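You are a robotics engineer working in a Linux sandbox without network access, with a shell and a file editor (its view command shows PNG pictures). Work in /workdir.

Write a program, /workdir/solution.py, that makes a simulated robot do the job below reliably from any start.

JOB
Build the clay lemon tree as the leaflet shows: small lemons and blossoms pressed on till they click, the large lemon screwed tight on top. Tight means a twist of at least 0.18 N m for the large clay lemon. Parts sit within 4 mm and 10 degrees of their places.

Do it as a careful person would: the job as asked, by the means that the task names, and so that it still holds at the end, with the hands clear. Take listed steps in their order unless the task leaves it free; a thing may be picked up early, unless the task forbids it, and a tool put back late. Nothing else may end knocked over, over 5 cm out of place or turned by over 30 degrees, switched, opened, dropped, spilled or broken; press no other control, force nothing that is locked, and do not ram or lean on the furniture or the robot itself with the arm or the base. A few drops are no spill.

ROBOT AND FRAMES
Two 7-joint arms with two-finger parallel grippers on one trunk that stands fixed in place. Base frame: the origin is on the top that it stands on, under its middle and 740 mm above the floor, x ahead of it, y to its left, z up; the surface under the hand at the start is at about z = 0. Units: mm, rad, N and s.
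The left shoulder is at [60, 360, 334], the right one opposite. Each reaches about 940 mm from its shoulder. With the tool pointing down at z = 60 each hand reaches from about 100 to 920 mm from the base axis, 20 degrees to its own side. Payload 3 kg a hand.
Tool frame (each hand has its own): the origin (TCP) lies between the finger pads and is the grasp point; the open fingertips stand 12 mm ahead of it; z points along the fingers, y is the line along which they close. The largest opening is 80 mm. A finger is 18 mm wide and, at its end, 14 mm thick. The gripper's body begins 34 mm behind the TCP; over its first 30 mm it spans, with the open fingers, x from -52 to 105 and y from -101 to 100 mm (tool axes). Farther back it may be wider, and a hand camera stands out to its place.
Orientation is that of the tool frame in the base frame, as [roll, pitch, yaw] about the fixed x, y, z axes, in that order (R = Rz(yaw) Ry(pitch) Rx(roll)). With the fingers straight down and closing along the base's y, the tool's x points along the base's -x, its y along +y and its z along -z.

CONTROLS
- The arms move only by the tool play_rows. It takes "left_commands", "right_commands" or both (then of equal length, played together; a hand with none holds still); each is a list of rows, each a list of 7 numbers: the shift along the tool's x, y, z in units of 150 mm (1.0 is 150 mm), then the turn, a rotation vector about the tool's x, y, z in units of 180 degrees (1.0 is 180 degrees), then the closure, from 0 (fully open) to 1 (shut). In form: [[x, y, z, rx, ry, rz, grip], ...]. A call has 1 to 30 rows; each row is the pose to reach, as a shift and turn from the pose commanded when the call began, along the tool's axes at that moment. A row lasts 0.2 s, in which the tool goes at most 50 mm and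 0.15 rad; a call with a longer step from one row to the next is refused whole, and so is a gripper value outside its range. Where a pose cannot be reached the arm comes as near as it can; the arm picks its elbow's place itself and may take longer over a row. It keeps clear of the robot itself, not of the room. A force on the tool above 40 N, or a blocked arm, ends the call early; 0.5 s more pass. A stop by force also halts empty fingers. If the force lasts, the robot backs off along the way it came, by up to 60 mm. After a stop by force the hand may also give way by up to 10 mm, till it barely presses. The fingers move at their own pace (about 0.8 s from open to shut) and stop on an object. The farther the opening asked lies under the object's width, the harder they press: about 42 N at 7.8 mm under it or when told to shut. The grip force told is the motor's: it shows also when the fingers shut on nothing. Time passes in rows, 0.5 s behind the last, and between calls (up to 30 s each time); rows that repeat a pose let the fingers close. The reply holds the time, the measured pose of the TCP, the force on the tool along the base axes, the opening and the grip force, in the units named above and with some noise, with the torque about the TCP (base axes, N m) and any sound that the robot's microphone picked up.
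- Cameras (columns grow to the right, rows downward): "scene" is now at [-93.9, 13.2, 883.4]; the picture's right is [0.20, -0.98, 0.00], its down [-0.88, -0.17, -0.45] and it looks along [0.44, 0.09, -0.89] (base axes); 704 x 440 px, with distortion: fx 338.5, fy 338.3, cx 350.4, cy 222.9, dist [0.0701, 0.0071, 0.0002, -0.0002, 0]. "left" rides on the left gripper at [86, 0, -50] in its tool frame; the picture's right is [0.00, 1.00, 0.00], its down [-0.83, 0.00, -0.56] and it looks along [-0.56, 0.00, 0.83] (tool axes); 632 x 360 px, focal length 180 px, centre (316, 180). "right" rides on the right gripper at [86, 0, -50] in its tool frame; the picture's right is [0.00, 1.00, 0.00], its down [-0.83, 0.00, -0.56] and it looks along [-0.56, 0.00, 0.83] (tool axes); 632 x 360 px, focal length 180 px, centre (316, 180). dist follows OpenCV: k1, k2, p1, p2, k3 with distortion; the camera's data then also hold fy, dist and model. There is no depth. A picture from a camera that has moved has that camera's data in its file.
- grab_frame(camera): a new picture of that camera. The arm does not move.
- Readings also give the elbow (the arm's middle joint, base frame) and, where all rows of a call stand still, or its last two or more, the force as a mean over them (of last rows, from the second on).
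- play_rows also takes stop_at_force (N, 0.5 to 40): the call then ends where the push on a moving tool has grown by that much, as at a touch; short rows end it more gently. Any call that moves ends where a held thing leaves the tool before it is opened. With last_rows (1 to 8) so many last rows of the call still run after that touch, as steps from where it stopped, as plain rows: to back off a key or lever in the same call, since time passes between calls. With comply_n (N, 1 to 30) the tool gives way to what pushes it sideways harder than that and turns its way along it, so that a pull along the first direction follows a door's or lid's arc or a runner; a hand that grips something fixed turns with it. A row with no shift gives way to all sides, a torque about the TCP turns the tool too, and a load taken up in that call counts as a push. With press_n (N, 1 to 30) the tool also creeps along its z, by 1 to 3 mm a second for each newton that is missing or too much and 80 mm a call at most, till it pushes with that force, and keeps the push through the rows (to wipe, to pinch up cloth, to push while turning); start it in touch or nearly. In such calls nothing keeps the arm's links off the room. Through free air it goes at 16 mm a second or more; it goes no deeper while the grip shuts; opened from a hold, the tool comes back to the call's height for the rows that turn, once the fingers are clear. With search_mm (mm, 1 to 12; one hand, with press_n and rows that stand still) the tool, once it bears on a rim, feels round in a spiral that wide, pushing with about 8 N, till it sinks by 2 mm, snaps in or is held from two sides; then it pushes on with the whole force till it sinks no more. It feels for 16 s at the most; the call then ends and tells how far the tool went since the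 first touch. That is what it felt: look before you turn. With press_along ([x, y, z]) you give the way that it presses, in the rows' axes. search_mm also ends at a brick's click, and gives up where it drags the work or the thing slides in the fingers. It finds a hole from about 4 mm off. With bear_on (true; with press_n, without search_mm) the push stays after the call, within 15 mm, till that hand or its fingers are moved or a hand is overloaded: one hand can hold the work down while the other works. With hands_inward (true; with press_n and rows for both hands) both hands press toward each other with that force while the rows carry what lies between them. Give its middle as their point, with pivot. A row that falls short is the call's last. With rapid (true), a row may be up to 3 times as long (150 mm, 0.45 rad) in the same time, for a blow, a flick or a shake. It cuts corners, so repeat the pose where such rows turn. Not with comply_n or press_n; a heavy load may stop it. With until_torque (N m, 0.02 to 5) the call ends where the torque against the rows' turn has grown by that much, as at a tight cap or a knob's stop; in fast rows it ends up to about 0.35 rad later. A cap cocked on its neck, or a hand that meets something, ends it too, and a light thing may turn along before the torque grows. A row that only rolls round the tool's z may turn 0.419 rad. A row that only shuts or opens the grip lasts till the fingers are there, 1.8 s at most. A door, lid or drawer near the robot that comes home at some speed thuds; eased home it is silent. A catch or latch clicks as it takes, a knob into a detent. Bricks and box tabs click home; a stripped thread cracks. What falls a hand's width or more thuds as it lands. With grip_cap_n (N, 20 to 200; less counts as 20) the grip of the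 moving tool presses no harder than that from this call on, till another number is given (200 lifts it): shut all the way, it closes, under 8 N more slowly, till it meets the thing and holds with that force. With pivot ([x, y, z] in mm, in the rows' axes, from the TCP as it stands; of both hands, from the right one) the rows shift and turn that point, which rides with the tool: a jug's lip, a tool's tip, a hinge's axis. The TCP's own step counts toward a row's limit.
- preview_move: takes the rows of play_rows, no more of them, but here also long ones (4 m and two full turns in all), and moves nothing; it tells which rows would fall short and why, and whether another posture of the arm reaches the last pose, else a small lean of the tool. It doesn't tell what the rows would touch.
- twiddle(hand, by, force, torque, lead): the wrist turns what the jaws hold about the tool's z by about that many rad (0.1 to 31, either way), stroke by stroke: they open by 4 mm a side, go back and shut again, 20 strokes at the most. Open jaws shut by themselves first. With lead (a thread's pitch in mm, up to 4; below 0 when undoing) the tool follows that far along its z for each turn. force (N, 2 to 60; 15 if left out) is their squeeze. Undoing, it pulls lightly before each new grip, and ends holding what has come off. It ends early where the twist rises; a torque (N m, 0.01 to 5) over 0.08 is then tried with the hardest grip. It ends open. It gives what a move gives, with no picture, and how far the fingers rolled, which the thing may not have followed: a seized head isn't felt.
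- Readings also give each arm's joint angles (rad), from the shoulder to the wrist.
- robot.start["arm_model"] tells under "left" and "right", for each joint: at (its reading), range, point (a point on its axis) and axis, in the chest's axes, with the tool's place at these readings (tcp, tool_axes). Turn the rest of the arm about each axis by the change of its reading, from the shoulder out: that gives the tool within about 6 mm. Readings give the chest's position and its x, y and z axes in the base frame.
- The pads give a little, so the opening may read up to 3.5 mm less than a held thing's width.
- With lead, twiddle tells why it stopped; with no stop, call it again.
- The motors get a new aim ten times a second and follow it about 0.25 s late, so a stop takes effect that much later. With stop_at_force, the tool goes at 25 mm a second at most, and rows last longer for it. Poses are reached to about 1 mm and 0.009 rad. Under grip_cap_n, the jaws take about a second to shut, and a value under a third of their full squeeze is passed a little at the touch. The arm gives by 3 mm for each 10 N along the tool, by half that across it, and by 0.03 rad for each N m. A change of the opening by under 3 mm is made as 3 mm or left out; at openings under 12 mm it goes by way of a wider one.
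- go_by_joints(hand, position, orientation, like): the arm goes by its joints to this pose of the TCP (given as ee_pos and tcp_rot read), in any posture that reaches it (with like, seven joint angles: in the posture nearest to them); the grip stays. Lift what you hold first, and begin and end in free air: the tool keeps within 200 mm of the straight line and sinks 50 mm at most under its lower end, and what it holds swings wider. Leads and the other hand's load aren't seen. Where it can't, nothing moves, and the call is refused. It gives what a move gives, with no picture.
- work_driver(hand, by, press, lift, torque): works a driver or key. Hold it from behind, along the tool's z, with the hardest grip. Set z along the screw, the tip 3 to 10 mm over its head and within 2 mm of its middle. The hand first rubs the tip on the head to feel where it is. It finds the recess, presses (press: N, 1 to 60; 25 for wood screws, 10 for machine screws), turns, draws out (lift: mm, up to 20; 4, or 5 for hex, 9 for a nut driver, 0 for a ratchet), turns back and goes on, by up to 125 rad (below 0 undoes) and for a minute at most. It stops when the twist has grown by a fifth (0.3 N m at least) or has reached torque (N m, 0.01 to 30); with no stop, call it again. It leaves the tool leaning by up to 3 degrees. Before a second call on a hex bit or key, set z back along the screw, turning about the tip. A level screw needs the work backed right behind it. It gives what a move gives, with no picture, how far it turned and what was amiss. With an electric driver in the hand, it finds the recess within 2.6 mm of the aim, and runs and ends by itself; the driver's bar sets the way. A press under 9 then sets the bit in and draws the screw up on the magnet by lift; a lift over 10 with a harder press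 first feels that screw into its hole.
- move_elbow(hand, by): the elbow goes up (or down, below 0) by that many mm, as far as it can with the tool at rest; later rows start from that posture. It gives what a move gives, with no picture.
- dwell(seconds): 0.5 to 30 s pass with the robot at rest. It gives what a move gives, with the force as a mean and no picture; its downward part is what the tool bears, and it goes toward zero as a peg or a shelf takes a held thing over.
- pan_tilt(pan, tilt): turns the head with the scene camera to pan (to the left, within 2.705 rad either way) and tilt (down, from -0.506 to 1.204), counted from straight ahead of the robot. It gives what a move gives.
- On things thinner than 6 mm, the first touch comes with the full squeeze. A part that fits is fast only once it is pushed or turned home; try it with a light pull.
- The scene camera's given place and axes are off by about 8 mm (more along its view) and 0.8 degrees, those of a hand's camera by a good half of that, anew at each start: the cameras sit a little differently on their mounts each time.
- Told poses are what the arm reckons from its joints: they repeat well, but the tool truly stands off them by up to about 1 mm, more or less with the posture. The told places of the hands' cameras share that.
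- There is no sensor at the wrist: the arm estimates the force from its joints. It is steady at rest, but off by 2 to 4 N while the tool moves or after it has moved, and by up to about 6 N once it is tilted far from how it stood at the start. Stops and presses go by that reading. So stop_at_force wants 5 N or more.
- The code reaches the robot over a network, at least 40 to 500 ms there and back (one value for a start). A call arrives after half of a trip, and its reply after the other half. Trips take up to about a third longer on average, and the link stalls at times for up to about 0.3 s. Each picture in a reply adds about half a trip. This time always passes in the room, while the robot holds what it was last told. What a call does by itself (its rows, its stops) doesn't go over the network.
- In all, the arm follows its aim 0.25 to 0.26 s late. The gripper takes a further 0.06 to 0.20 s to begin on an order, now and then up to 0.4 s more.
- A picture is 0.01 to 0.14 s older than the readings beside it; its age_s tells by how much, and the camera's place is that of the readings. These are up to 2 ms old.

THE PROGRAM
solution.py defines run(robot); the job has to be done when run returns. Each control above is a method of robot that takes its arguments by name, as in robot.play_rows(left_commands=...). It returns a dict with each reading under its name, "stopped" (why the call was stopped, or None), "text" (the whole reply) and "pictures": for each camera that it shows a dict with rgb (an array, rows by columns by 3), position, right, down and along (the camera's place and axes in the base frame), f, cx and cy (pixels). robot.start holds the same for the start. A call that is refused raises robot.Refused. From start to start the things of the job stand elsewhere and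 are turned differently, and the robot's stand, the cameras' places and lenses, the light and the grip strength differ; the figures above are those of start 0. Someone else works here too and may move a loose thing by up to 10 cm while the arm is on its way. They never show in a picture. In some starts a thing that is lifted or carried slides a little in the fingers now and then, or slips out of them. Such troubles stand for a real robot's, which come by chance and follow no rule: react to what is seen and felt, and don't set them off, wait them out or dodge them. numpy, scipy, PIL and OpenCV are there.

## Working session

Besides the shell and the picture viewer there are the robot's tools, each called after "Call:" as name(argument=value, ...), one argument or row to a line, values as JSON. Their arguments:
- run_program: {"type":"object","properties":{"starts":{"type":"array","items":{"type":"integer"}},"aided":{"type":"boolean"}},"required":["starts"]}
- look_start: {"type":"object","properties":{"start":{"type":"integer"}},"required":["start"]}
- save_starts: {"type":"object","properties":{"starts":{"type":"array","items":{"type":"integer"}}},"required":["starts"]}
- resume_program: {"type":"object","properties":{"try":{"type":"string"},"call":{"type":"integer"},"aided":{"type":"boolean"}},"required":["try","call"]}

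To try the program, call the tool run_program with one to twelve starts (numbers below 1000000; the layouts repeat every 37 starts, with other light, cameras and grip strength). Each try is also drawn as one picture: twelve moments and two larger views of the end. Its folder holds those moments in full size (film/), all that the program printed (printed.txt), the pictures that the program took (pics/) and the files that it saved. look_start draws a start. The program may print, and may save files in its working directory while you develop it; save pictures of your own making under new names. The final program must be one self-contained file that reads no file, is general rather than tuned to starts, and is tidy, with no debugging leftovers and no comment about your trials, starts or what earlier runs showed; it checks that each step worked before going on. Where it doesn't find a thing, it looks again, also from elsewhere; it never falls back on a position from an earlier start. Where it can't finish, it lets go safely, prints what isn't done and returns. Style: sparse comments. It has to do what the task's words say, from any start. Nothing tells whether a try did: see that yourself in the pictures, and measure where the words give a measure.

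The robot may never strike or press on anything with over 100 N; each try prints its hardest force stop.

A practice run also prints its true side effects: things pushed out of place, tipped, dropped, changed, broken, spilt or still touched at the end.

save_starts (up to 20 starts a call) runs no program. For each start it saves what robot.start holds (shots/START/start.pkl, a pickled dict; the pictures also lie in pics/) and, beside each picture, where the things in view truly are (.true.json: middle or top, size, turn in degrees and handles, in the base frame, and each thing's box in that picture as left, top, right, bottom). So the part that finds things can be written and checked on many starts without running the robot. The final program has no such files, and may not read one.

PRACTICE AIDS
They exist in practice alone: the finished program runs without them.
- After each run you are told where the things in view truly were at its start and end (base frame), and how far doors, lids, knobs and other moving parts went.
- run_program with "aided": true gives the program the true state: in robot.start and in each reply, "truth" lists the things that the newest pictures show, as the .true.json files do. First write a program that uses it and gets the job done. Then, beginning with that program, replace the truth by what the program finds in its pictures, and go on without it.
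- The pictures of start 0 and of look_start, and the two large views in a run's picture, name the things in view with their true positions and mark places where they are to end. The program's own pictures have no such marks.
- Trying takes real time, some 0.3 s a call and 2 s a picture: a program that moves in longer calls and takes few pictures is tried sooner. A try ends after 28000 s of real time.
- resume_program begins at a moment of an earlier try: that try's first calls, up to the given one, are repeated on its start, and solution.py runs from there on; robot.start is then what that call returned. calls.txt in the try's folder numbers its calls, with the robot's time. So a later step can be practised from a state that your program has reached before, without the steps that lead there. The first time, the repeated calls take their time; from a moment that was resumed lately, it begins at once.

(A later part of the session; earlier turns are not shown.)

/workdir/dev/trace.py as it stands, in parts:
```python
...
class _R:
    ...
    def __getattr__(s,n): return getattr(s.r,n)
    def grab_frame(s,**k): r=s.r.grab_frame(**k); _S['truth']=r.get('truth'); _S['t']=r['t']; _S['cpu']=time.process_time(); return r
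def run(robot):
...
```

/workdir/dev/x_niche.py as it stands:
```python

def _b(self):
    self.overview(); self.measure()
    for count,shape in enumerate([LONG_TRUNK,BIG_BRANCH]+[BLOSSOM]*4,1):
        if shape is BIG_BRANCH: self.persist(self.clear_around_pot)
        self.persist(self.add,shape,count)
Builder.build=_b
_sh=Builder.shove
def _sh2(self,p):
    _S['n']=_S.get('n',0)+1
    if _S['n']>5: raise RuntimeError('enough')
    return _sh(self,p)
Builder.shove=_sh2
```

```bash
cd /workdir; ls; ls runs 2>/dev/null | tail -20
```

```text
Context 4: dev/sim.py N.. = offline planning run (kinematics only; dev/lay/N.pkl real surveys, else truth); dev/ed.py has sub()/between() edit helpers. trace.py writes ckN.pkl checkpoints.
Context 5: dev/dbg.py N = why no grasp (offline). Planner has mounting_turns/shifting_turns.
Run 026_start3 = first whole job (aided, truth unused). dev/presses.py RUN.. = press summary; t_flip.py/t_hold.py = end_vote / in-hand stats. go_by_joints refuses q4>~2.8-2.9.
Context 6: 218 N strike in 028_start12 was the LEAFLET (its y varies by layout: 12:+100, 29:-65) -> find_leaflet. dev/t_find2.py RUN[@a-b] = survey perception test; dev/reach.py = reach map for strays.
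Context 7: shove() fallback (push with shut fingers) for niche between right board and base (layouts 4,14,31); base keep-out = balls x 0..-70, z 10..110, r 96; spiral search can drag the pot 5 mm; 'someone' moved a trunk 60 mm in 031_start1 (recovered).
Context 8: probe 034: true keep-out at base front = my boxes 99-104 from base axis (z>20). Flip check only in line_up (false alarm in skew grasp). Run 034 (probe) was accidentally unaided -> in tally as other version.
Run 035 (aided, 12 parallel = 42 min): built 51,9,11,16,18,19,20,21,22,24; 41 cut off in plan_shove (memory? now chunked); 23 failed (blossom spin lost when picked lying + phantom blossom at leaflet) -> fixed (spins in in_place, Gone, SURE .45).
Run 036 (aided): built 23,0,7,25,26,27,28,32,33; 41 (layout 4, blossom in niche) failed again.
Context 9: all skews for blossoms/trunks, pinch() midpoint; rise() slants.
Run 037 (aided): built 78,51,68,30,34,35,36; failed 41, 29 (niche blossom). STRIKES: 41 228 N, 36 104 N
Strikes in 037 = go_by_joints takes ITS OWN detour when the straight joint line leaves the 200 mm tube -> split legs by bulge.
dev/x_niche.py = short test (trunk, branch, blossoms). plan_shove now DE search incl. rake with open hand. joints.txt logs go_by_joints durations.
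__pycache__
dev
pics
runs
shots
showtruth.py
solution.py
src
start0
036_start28
036_start32
036_start33
036_start41
036_start7
037_start29
037_start30
037_start34
037_start35
037_start36
037_start41
037_start51
037_start68
037_start78
038_start29
038_start41
038_start51
038_start66
038_start78
038_start88
```

```bash
cd /workdir && sed -i "s/ _S\['t'\]=r\['t'\];//" dev/trace.py && grep -n "def grab_frame" dev/trace.py && sh dev/mk.sh dev/x_niche.py; cat src/a_geom.py src/b_kin.py src/c_world.py src/d_arm.py
```

```text
101:    def grab_frame(s,**k): r=s.r.grab_frame(**k); _S['truth']=r.get('truth'); _S['cpu']=time.process_time(); return r
"""Builds the clay lemon tree with two arms, guided by the hand cameras."""
import contextlib
import itertools
import warnings
from dataclasses import dataclass, field, replace

import cv2
import numpy as np
from scipy import ndimage
from scipy.optimize import differential_evolution
from scipy.sparse.csgraph import dijkstra
from scipy.spatial.transform import Rotation

X, Y, Z = np.eye(3)
DOWN = np.diag([-1.0, 1.0, -1.0])
deg = np.radians
warnings.filterwarnings('ignore', 'Gimbal lock')


class Trouble(Exception):
    """A step did not work; it may be tried again."""


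class NoWay(Trouble):
    """A move could not be planned; nothing was touched."""


class Gone(Trouble):
    """A part is not where it was believed to be."""


# ---------------------------------------------------------------- geometry

def unit(v):
    v = np.asarray(v, float)
    return v / np.maximum(np.linalg.norm(v, axis=-1, keepdims=True), 1e-12)


def norm(v):
    return np.sqrt(np.einsum('...i,...i', v, v))


def turn(v):
    return Rotation.from_rotvec(v).as_matrix()


def turn_of(R):
    return Rotation.from_matrix(R).as_rotvec()


def angle(a, b):
    return np.arccos(np.clip(unit(a) @ unit(b), -1, 1))


def heading(a):
    return np.array([np.cos(a), np.sin(a), 0.0])


def swing(a, b):
    """The shortest turn that takes direction a to b."""
    n = np.cross(a, b)
    if norm(n) < 1e-9:
        n = np.cross(a, X if abs(a[0]) < 0.9 else Y)
    return turn(unit(n) * angle(a, b))


def tool_axes(yaw, lean=0.0):
    """Fingers down, the camera towards yaw + pi; a positive lean tips the wrist towards yaw."""
    return turn(Z * yaw) @ turn(Y * lean) @ DOWN


class Pose:
    def __init__(self, p=(0, 0, 0), R=None):
        self.p = np.array(p, float)
        self.R = np.eye(3) if R is None else np.array(R, float)

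    def __matmul__(self, other):
        if isinstance(other, Pose):
            return Pose(self.p + self.R @ other.p, self.R @ other.R)
        return np.asarray(other, float) @ self.R.T + self.p

    def inv(self):
        return Pose(-self.R.T @ self.p, self.R.T)

    def moved(self, shift):
        return Pose(self.p + shift, self.R)

    def turned(self, rotvec, about=None):
        about = self.p if about is None else about
        R = turn(rotvec)
        return Pose(about + R @ (self.p - about), R @ self.R)

    @property
    def axis(self):
        return self.R[:, 2]

    @property
    def yaw(self):
        return np.arctan2(self.R[1, 0], self.R[0, 0])


def level_frame(pose):
    """The same axis and origin, spun so that y is level."""
    across = np.cross(Z, pose.axis)
    y = unit(across) if norm(across) > 0.05 else unit(Y - pose.axis * pose.axis[1])
    return Pose(pose.p, np.column_stack([np.cross(y, pose.axis), y, pose.axis]))


class View:
    """A picture with the pose of its camera (x right, y down, z along)."""

    def __init__(self, picture):
        self.rgb = np.ascontiguousarray(picture['rgb'][..., :3])
        self.f, self.centre = picture['f'], np.array([picture['cx'], picture['cy']], float) - 0.5
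        if 'dist' in picture:
            K = np.array([[self.f, 0, self.centre[0]], [0, picture.get('fy', self.f), self.centre[1]], [0, 0, 1]])
            square = K.copy()
            square[1, 1] = self.f
            self.rgb = cv2.undistort(self.rgb, K, np.array(picture['dist'], float), None, square)
        axes = np.column_stack([picture[k] for k in ('right', 'down', 'along')])
        self.told = Pose(picture['position'], Rotation.from_matrix(axes).as_matrix())
        self.smooth = cv2.GaussianBlur(self.rgb.astype(np.float32), (0, 0), 0.5)
        self.usual = cv2.medianBlur(self.rgb, 41)
        self.size = np.array(self.rgb.shape[1::-1])
        self.fingers, self.screens = [], []
        self.adjust(Pose(), np.ones(3))

    def adjust(self, correction, balance):
        self.pose, self.balance, self.maps = self.told @ correction, balance, {}
        self.cover = np.full(self.rgb.shape[:2], np.inf, np.float32)
        for points in self.fingers:
            self.screen(points, 0.0)
        for points in self.screens:
            self.screen(points)

    def screen(self, points, depth=None):
        """Marks what lies behind the convex body with these corners as hidden."""
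        depths = self.depth(points)
        if depths.min() > 5:
            mask = np.zeros(self.cover.shape, np.uint8)
            cv2.fillConvexPoly(mask, cv2.convexHull(np.int32(np.round(self.project(points)))), 1)
            np.minimum(self.cover, depths.mean() if depth is None else depth, self.cover, where=mask > 0)

    def depth(self, points):
        return (np.asarray(points) - self.pose.p) @ self.pose.axis

    def project(self, points):
        c = (np.asarray(points) - self.pose.p) @ self.pose.R
        return c[..., :2] / np.maximum(c[..., 2:], 1e-3) * self.f + self.centre

    def at_height(self, pixels, z):
        xy = (np.asarray(pixels, float) - self.centre) / self.f
        ray = np.concatenate([xy, np.ones_like(xy[..., :1])], -1) @ self.pose.R.T
        return self.pose.p + ray * ((z - self.pose.p[2]) / np.minimum(ray[..., 2:], -1e-3))

    def sees(self, points, pixels=None, margin=5):
        pixels = self.project(points) if pixels is None else pixels
        inside = np.all((pixels >= margin) & (pixels <= self.size - 1 - margin), -1)
        at = np.clip(pixels + 0.5, 0, self.size - 1).astype(int)
        return inside & (self.depth(points) < self.cover[at[..., 1], at[..., 0]])

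# ---------------------------------------------------------------- kinematics

class Chain:
    """Forward and inverse kinematics of one arm, for many postures at once."""

    def __init__(self, model, chest):
        self.at = np.array(model['at'])
        self.low, self.high = np.array(model['range']).T
        self.points = chest @ np.array(model['point'])
        self.axes = unit(np.array(model['axis']) @ chest.R.T)
        self.tool = chest @ Pose(model['tcp'], Rotation.from_matrix(np.array(model['tool_axes']).T).as_matrix())
        self.skew = np.array([np.cross(np.eye(3), a) for a in self.axes])

    def forward(self, q):
        """Tool places and axes, and the joints' points and axes."""
        change = np.atleast_2d(q) - self.at
        R, p = np.tile(np.eye(3), (len(change), 1, 1)), np.zeros((len(change), 3))
        points, axes = [], []
        for i, K in enumerate(self.skew):
            points.append(R @ self.points[i] + p)
            axes.append(R @ self.axes[i])
            a = change[:, i, None, None]
            R = R @ (np.eye(3) + np.sin(a) * K + (1 - np.cos(a)) * (K @ K))
            p = points[-1] - R @ self.points[i]
        return R @ self.tool.p + p, R @ self.tool.R, np.stack(points, 1), np.stack(axes, 1)

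    def inverse(self, p, R, seed, steps=40):
        """Postures near the seeds that keep off the joint limits, and which of them reach their pose."""
        q = np.array(seed, float)
        low, high = self.low + 0.06, self.high - 0.06
        for step in range(steps + 1):
            at, axes_now, points, axes = self.forward(q)
            error = np.hstack([(p - at) / 300, turn_of(R @ axes_now.transpose(0, 2, 1))])
            if step == steps:
                break
            J = np.concatenate([np.cross(axes, at[:, None] - points) / 300, axes], 2)
            inverse = J @ np.linalg.inv(J.transpose(0, 2, 1) @ J + 1e-3 * np.eye(6))
            relief = 0.4 * (np.maximum(low + 0.3 - q, 0) - np.maximum(q - high + 0.3, 0)) * (step < steps - 6)
            change = relief + np.einsum('nij,nj->ni', inverse, error - np.einsum('nij,ni->nj', J, relief))
            change *= np.minimum(1, 0.4 / np.maximum(np.abs(change).max(1, keepdims=True), 1e-9))
            q = np.clip(q + change, low, high)
        return q, norm(error) < 3e-3

    def slack(self, q):
        return np.minimum(q - self.low, self.high - q).min(-1)


# ---------------------------------------------------------------- room and clearances

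BOARD_TOP, POT_HALF, POT_TOP, ROD_TOP = 9.0, 55.0, 60.0, 200.0
LEAFLET_WIDTH = 436.0
CORNERS = np.array(list(itertools.product((-1, 1), repeat=3)))
NO_BALLS = np.zeros((0, 4))


def balls(points, radius):
    points = np.reshape(points, (-1, 3))
    return np.column_stack([points, np.broadcast_to(radius, len(points))])


def chain_of_balls(a, b, radius, spacing=None):
    count = int(np.ceil(norm(np.subtract(b, a)) / (spacing or radius))) + 1
    return balls(np.linspace(a, b, count), radius)


def place_balls(pose, local):
    return balls(pose @ local[:, :3], local[:, 3])


def ball_corners(ball):
    return ball[:3] + ball[3] * unit([c for c in itertools.product((-1, 0, 1), repeat=3) if any(c)])


def box_distance(points, half):
    d = [np.abs(points[..., k]) - np.asarray(half)[..., k] for k in range(3)]
    return np.sqrt(sum(np.maximum(c, 0) ** 2 for c in d)) + np.minimum(np.maximum(np.maximum(d[0], d[1]), d[2]), 0)


def hand_boxes(gap):
    """Middles, half sizes and roundings of boxes that cover a hand, in its tool frame."""
    boxes = [(-20, 20, -101, 101, -52, -34, 2), (-26, 26, -101, 101, -77, -48, 2), (-32, 32, -101, 101, -104, -72, 6),
             (-58, -26, -17, 17, -85, -45, 0), (75, 113, -15, 15, -87, -47, 12), (28, 58, -6, 6, -104, -78, 5),
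             (52, 84, -6, 6, -92, -64, 5), (-11, 11, -gap / 2, gap / 2, -36, -28, 1), (-30, 30, -92, 92, -148, -100, 15), (-50, 50, -50, 50, -305, -92, 40)]
    for inner, outer, back, front, wide in ((0, 14.5, -9, 12, 9), (4, 21, -18, -7, 10), (8, 28, -36, -16, 11)):
        boxes += [(-wide, wide, gap / 2 + inner, gap / 2 + outer, back, front, 1),
                  (-wide, wide, -gap / 2 - outer, -gap / 2 - inner, back, front, 1)]
    boxes = np.array(boxes, float)
    low, high, rounding = boxes[:, 0:6:2], boxes[:, 1:6:2], boxes[:, 6]
    return (low + high) / 2, (high - low) / 2 - rounding[:, None], rounding


def box_gaps(p, R, gap, obstacles):
    """Least distance between the hand at each pose and the balls."""
    middles, halves, rounding = map(np.float32, hand_boxes(gap))
    least = np.full(len(p), 1e3)
    obstacles = obstacles[norm(obstacles[:, :3] - p.mean(0)) - obstacles[:, 3] < norm(p - p.mean(0)).max() + 340]
    local = np.float32((obstacles[None, :, :3] - p[:, None]) @ R)
    near = box_distance(local - (30, 0, -140), (90, 105, 165)) - obstacles[:, 3] < 30
    poses, which = np.nonzero(near)
    d = box_distance(local[poses, which][:, None] - middles, halves) - rounding
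    np.minimum.at(least, poses, d.min(1) - obstacles[which, 3])
    return least


class Room:
    """What stands still: the tiled top with its near left corner, the walls, the leaflet, the boards and the pot."""

    def __init__(self):
        self.corner = np.array([-150.0, 650.0, 0.0])
        self.leaflet = (-600.0, 600.0)
        self.boards = []
        self.pot = None

    def floor(self, points):
        """Height of the table or of a board under these points."""
        z = np.zeros(np.shape(points)[:-1])
        for board in self.boards:
            z[np.all(np.abs(board.pose.inv() @ points)[..., :2] < board.shape.half[:2], -1)] = BOARD_TOP
        return z

    def wall_distance(self, points):
        x, y, z = np.moveaxis(points - self.corner, -1, 0)
        window = np.hypot(np.maximum(757 - x, 0), np.maximum(195 - z, 0))
        leaflet = np.maximum.reduce([(588 - x) * 0.86 + z * 0.51, z - 270, self.leaflet[0] - points[..., 1], points[..., 1] - self.leaflet[1]]) - 3
        counter = np.maximum(-40 - y, z - 150)
        shelf = np.maximum.reduce([-80 - y, 500 - x, 330 - z])
        door = np.hypot(np.maximum(x + 90, 0), np.maximum(y + 1100, 0))
        return np.minimum.reduce([778 - x, y + 1182, window, leaflet, counter, shelf, door])

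    def distance(self, points):
        d = np.minimum(self.wall_distance(points), points[..., 2])
        for board in self.boards:
            d = np.minimum(d, box_distance(board.pose.inv() @ points, board.shape.half))
        if self.pot:
            d = np.minimum(d, box_distance(self.pot.pose.inv() @ points, (POT_HALF, POT_HALF, POT_TOP)))
        return d

    def edges(self):
        """Balls along the rod, the pegs and the edges that could reach between the corners of the hand."""
        leaflet = [chain_of_balls(self.corner * X + (590, y, 0), self.corner * X + (750, y, 262), 12) for y in self.leaflet]
        return np.vstack(leaflet + [part.balls for part in self.boards + [self.pot] if part])

    def hand_gaps(self, p, R, gap, obstacles, load=NO_BALLS):
        """Least distance of the hand, and of its load, from the room and the obstacles at each pose."""
        if len(p) > 100:
            return np.concatenate([self.hand_gaps(p[k:k + 100], R[k:k + 100], gap, obstacles, load) for k in range(0, len(p), 100)])
        middles, halves, rounding = hand_boxes(gap)
        corners = balls(middles[:, None] + CORNERS * halves[:, None], np.repeat(rounding, 8))
        corners = np.vstack([corners, load])
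        points = corners[:, :3] @ R.transpose(0, 2, 1) + p[:, None]
        least = np.minimum((self.distance(points) - corners[:, 3]).min(1), box_gaps(p, R, gap, obstacles))
        if len(load):
            least = np.minimum(least, ball_gaps(points[:, -len(load):], load[:, 3], obstacles))
        return least


def ball_gaps(points, radii, obstacles):
    """Least distance between each set of balls and the obstacles."""
    low, high = points.min((0, 1)) - radii.max() - 40, points.max((0, 1)) + radii.max() + 40
    obstacles = obstacles[np.all((obstacles[:, :3] + obstacles[:, 3:] > low) & (obstacles[:, :3] - obstacles[:, 3:] < high), 1)]
    if not len(obstacles):
        return np.full(len(points), 1e3)
    squares = (points ** 2).sum(-1)[..., None] + (obstacles[:, :3] ** 2).sum(-1) - 2 * points @ obstacles[:, :3].T
    return (np.sqrt(np.maximum(squares, 0)) - radii[:, None] - obstacles[:, 3]).min((1, 2))


LINK_RADII = np.array([58] * 4 + [64] * 3 + [58] * 3 + [60, 58] + [42, 38] + [56, 54])
FOREARM = 12


def link_points(points, axes, side):
    """Middles of balls that cover the shoulder, the upper arm, the elbow, the forearm and the wrist."""
    shoulder, bend, elbow, wrist = points[:, 1], points[:, 2], points[:, 3], points[:, 5]
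    upper = [shoulder + axes[:, 1] * k for k in (-72, -30, 30, 72)] + [shoulder + (bend - shoulder) * k for k in (0.35, 0.6, 0.85)]
    root = wrist - axes[:, 4] * np.einsum('ni,ni->n', wrist - elbow, axes[:, 4])[:, None]
    fore = [root + (wrist - root) * k - axes[:, 5] * side * out for k, out in ((0.2, 0), (0.42, 8), (0.62, 50), (0.8, 82), (1, 0), (1, 76))]
    return np.stack(upper + [elbow + axes[:, 3] * k for k in (-54, 0, 54)] + fore, 1)

# ---------------------------------------------------------------- an arm

OPEN = 80.0
REST = np.array([0, -0.7, 0, 1.85, 0, 1.95, -0.4])


def shortest_path(lengths, free, tries):
    """The shortest path from node 0 to node 1; its edges are checked only when they are needed."""
    checked = set()
    for _ in range(tries):
        before, path = dijkstra(lengths, indices=0, return_predecessors=True)[1], [1]
        while path[0] > 0:
            path.insert(0, before[path[0]])
        if path[0] < 0:
            break
        for a, b in zip(path, path[1:]):
            if (a, b) not in checked and not free(a, b):
                lengths[a, b] = lengths[b, a] = 0
                break
            checked.add((a, b))
        else:
            return path


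class Arm:
    def __init__(self, rig, name):
        self.rig, self.name = rig, name
        start = rig.robot.start
        self.chain = Chain(start['arm_model'][name], Pose(start['chest position'], np.array(start['chest axes']).T))
        self.shoulder = self.chain.points[0]
        self.side = np.sign(self.shoulder[1])
        self.closure = 1 - min(self.gap / OPEN, 1) if self.gap < 78 else 0.0
        self.correction, self.balance = Pose(), np.ones(3)
        self.mount = self.pose.inv() @ View(start['pictures'][name]).told
        self.held, self.width, self.heard = None, 0.0, ''
        self.failed, self.refused = [], []
        self.column = self.column_balls()
        self.resting = self.body(REST)

    def reading(self, key):
        return self.rig.state[f'{self.name}_{key}']

    @property
    def pose(self):
        return Pose(self.reading('ee_pos'), Rotation.from_euler('xyz', self.reading('tcp_rot')).as_matrix())

    @property
    def q(self):
        return np.array(self.reading('joint angles'))

    @property
    def gap(self):
        return self.reading('finger_gap')

    @property
    def other(self):
        return self.rig.arms[self.rig.arms[0] is self]

    @property
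    def load(self):
        return self.held.balls if self.held else NO_BALLS

    @property
    def parked(self):
        return np.abs(self.q - REST).max() < 0.2

    def distrust(self, tool):
        """The cost of a tool pose for being like one that has failed."""
        likeness = [max(norm(tool.p - t.p) / 15, norm(turn_of(tool.R @ t.R.T)) / 0.35) for t in self.failed if norm(tool.p - t.p) < 15]
        return sum(np.inf if k < 0.3 else 4.0 for k in likeness if k < 1)

    def look(self):
        self.still()
        view = View(self.rig.robot.grab_frame(camera=self.name)['pictures'][self.name])
        view.fingers = hand_screens(self.pose, self.gap)
        view.screens = [ball_corners(ball) for arm in self.rig.arms for ball in arm.links()]
        if self.rig.room.pot:
            view.screens.append(self.rig.room.pot.pose @ POT_BODY)
        view.adjust(self.correction, self.balance)
        return view

    def aim(self, target, distance, yaw, lean):
        """The tool pose from which the camera sees the target in the middle of its picture."""
        R = tool_axes(yaw, lean)
        return Pose(target - R @ (self.mount.p + self.mount.axis * distance), R)

    # clearances

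    def column_balls(self):
        """Balls that cover what the hand must keep off on the robot's own stand."""
        foot = self.shoulder * (X + Y)
        base = [chain_of_balls(foot + (x, 0, 10), foot + (x, 0, 135), radius, 21) for x, radius in ((0, 99), (-35, 96), (-70, 96))]
        return np.vstack([chain_of_balls(foot + Z * 130, self.shoulder, 60, 25), *base, balls(foot + Z * 35, 104),
                          chain_of_balls((15, 0, 20), (15, 0, 70), 55, 25), chain_of_balls((-10, 0, 90), (-60, 0, 800), 42, 35),
                          balls((-90, 0, 880), 110), *(chain_of_balls((x, 0, 40), (x - 50, 0, 760), 42, 120) for x in (-130, -250))])

    def links(self, q=None):
        points, axes = self.chain.forward(self.q if q is None else q)[2:]
        stand = chain_of_balls(self.shoulder * (X + Y) + Z * 20, self.shoulder, 62, 45)
        return np.vstack([balls(link_points(points, axes, self.side)[0], LINK_RADII), stand])

    def body(self, q):
        p, R = self.chain.forward(q)[:2]
        hand = [(0, y, -75, 48) for y in (-70, 0, 70)] + [(0, y, -10, 30) for y in (-35, 35)] + [(92, 0, -67, 25)]
        hand += [(0, 0, z, 55) for z in (-130, -190, -250)]
        return np.vstack([self.links(q), place_balls(Pose(p[0], R[0]), np.array(hand))])

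    def link_gaps(self, q, obstacles):
        """Least distance of the arm's links from the room, the obstacles and the robot itself."""
        p, R, points, axes = self.chain.forward(q)
        links = link_points(points, axes, self.side)
        least = np.minimum((self.rig.room.distance(links) - LINK_RADII).min(1), ball_gaps(links, LINK_RADII, obstacles))
        least = np.minimum(least, ball_gaps(links, LINK_RADII, np.vstack([self.other.resting, self.other.column])) - 10)
        for posture in self.refused:
            least[np.abs(q - posture)[:, :6].max(1) < min(0.2, np.abs(self.q - posture)[:6].max() - 0.02)] = -np.inf
        return np.minimum(least, ball_gaps(links[:, FOREARM:], LINK_RADII[FOREARM:], self.column) - 5)

    def hand_gaps(self, p, R, gap, obstacles, load=NO_BALLS):
        other_stand = chain_of_balls(self.other.shoulder * (X + Y) + Z * 200, self.other.shoulder, 86, 25)
        robot = np.vstack([self.column, self.other.column, self.other.resting + (0, 0, 0, 6), other_stand + (0, 0, 0, 2)]) - (0, 0, 0, 2)
        return self.rig.room.hand_gaps(p, R, gap, np.vstack([obstacles, robot]), load)

    def gaps(self, q, obstacles):
        p, R = self.chain.forward(q)[:2]
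        return np.minimum(self.hand_gaps(p, R, self.gap, obstacles, self.load), self.link_gaps(q, obstacles))

    def postures(self, ways, obstacles):
        """For each way, a list of tool poses, the best posture at its first pose and that posture's cost."""
        p, R = np.array([[t.p for t in way] for way in ways]), np.array([[t.R for t in way] for way in ways])
        bearing = -self.side * np.arctan2(*(p[:, 0] - self.shoulder).T[1::-1])
        swivels = [(s, r) for s in (-1.5, -0.7, 0, 0.7, 1.5) for r in (-2.7, -0.8, 1.1)]
        seeds = np.array([[self.q] + [(b + s, -0.3, -s * 0.8, 2.3, 0, 1.1, r) for s, r in swivels] for b in bearing])
        q = np.clip(seeds.reshape(-1, 7), self.chain.low + 0.1, self.chain.high - 0.1)
        cost, first = np.zeros(len(q)), None
        for k in range(p.shape[1]):
            before = q
            q, reached = self.chain.inverse(np.repeat(p[:, k], seeds.shape[1], 0), np.repeat(R[:, k], seeds.shape[1], 0),
                                            q, 12 if k else 40)
            first = first if k else q
            cost[~reached | (k > 0) & (np.abs(q - before).max(1) > 1.0)] = np.inf
            live = np.isfinite(cost)
            if not live.any():
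                break
            room = self.link_gaps(q[live], obstacles)
            strain = 12 * np.maximum(0.4 - self.chain.slack(q[live]), 0) + 0.06 * np.maximum(50 - room, 0)
            strain += 6 * np.maximum(0.3 - np.abs(q[live, 5] - np.pi), 0) + 4 * np.maximum(0.9 - q[live, 3], 0) + 15 * np.maximum(q[live, 3] - 2.72, 0)
            cost[live] = np.where(room < 12, np.inf, np.maximum(cost[live], strain))
        cost += 0.15 * norm((first - self.q) * (1, 1, 1, 1, 1, 1, 0.5)) + 0.3 * np.abs(first[:, 2]) + 0.2 * np.abs(first[:, 4])
        cost, first = cost.reshape(len(ways), -1), first.reshape(len(ways), -1, 7)
        best = cost.argmin(1)
        return first[np.arange(len(ways)), best], cost.min(1)

    # moves

    def rows(self, target, step=45.0):
        now = self.pose
        shift, spin = now.R.T @ (target.p - now.p), turn_of(now.R.T @ target.R)
        count = int(max(1, np.ceil(norm(shift) / step), np.ceil(norm(spin) / 0.14)))
        return [[*(shift * k / count / 150).tolist(), *(spin * k / count / np.pi).tolist(), self.closure] for k in range(1, count + 1)]

    def call(self, control, **arguments):
        reply = self.rig.call(control, **arguments)
        self.heard += reply['text']
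        return reply

    def play(self, rows, **options):
        return self.call('play_rows', **{self.name + '_commands': rows}, **options)

    def still(self, count=1, **options):
        return self.play([[0, 0, 0, 0, 0, 0, self.closure]] * count, **options)

    def line(self, target, step=45.0, within=2.5, **options):
        """Goes straight to the target; tells why it was stopped, if it was."""
        for _ in range(4):
            stopped = self.play(self.rows(target, step)[:30], **options)['stopped']
            if stopped or norm(self.pose.p - target.p) < within:
                return stopped
        if norm(self.pose.p - target.p) > 2.5:
            raise Trouble(f'the {self.name} arm fell short')

    def rise(self, height, **options):
        """Goes up; near an arm's base, it slants away from that as much as it has to."""
        away = min(((self.pose.p - arm.shoulder) * (X + Y) for arm in self.rig.arms), key=norm)
        *steep, last = [self.pose.moved(Z * height + unit(away) * slant) for slant in ((6, height / 2, height * 1.5) if norm(away) < 200 else (0,))]
        return self.line(next(filter(self.can_follow, steep), last), 16, **options)

    def push(self, direction, force, rows, **options):
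        return self.still(rows, press_n=force, press_along=(self.pose.R.T @ direction).tolist(), **options)

    def can_follow(self, target):
        rows = self.rows(target, max(10.0, norm(target.p - self.pose.p) / 29))
        return 'fall short' not in self.rig.robot.preview_move(**{self.name + '_commands': rows[:30]})['text']

    def set_gap(self, gap, **options):
        self.closure = float(np.clip(1 - gap / OPEN, 0, 1))
        return self.still(**options)

    def route(self, goal, obstacles):
        """Postures from here to the goal, joined by free straight lines of the joints."""
        ends = np.array([self.q, goal])
        end_gaps = self.gaps(ends, obstacles)

        def clear(q):
            near_ends = (end_gaps + 1.8 * room * np.abs(q[:, None] - ends).max(2)).min(1) - 3
            return self.gaps(q, obstacles) > np.minimum(room, near_ends)

        def free(a, b):
            q = np.linspace(graph[a], graph[b], int(np.abs(graph[b] - graph[a]).max() * 440 / room) + 3)
            return clear(q[2::5]).all() and clear(q).all()

        seeds = np.repeat([ends[0], ends.mean(0), goal], 4, 0)
        p, R = self.chain.forward(seeds)[:2]
        lifts = np.tile([35, 80, 140, 220], 3)[:, None]
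        inward = unit(((330, self.side * 150, 0) - p) * (X + Y)) * (lifts - 35) * 0.3
        nodes = np.vstack([self.chain.inverse(p + Z * lifts + inward, R, seeds, 12)[0], REST])
        for room, spread, count in ((22, 0, 0), (22, 0.4, 60), (22, 0.8, 200), (14, 0.2, 150), (9, 0.4, 200)):
            random = nodes[self.rig.random.integers(13, size=count)] + self.rig.random.normal(0, spread, (count, 7))
            nodes = np.vstack([nodes, np.clip(random, self.chain.low + 0.2, self.chain.high - 0.2)])
            graph = np.vstack([ends, nodes[clear(nodes)]])
            path = shortest_path(norm(graph[:, None] - graph) ** (1 + 0.5 * (room < 20)) + 0.4, free, 40 + count)
            if path:
                return list(graph[path[1:]])
        raise NoWay(f'no free way for the {self.name} arm')

    def swing_to(self, q, target=None, splits=2):
        """Goes straight by the joints, in legs that give the robot no cause for a detour; a posture that it refuses is noted."""
        p, R = self.chain.forward(np.linspace(self.q, q, 13))[:2]
        if norm(p - np.linspace(p[0], p[-1], 13)).max() > 120 or p[:, 2].min() < min(p[0, 2], p[-1, 2]) - 30:
            return self.swing_to((self.q + q) / 2, None, splits) and self.swing_to(q, target, splits)
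        target = target or Pose(p[-1], R[-1])
        try:
            reply = self.rig.call('go_by_joints', hand=self.name, position=target.p.tolist(), like=q.tolist(),
                                  orientation=Rotation.from_matrix(target.R).as_euler('xyz').tolist())
        except NoWay:
            if splits:
                return self.swing_to((self.q + q) / 2, None, splits - 1) and self.swing_to(q, target, splits - 1)
            if np.abs(q - REST).max() > 0.4:
                self.refused.append(q)
            return False
        if reply['stopped']:
            raise Trouble(f'move stopped: {reply["stopped"]}')
        return True

    def go_round(self, q, target=None):
        way = self.route(q, self.rig.obstacles())
        return all(self.swing_to(via) for via in way[:-1]) and self.swing_to(q, target)

    def travel(self, target, q=None, then=None):
        """Parks the other arm and goes to the target by a free way, in a posture from which it can go on."""
        self.other.park()
        for attempt in range(3):
            if q is None or attempt:
                (q,), (cost,) = self.postures([[target, then or target]], self.rig.obstacles())
                if not np.isfinite(cost):
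                    break
            if self.go_round(q, target):
                return
        raise NoWay(f'the {self.name} arm cannot reach {target.p.round()}')

    def park(self):
        if not self.parked and not any(self.go_round(REST) for _ in range(4)):
            raise NoWay(f'the {self.name} arm cannot be parked')

    def approach(self, option):
        """Goes to the option's approach pose, if it can go on from there; a failed option is not chosen again."""
        self.failed.append(option.tool)
        with contextlib.suppress(NoWay):
            self.travel(option.above, option.q, option.tool)
            if not option.way.any() or self.can_follow(option.tool):
                self.failed.pop()
                return True
        return False
```

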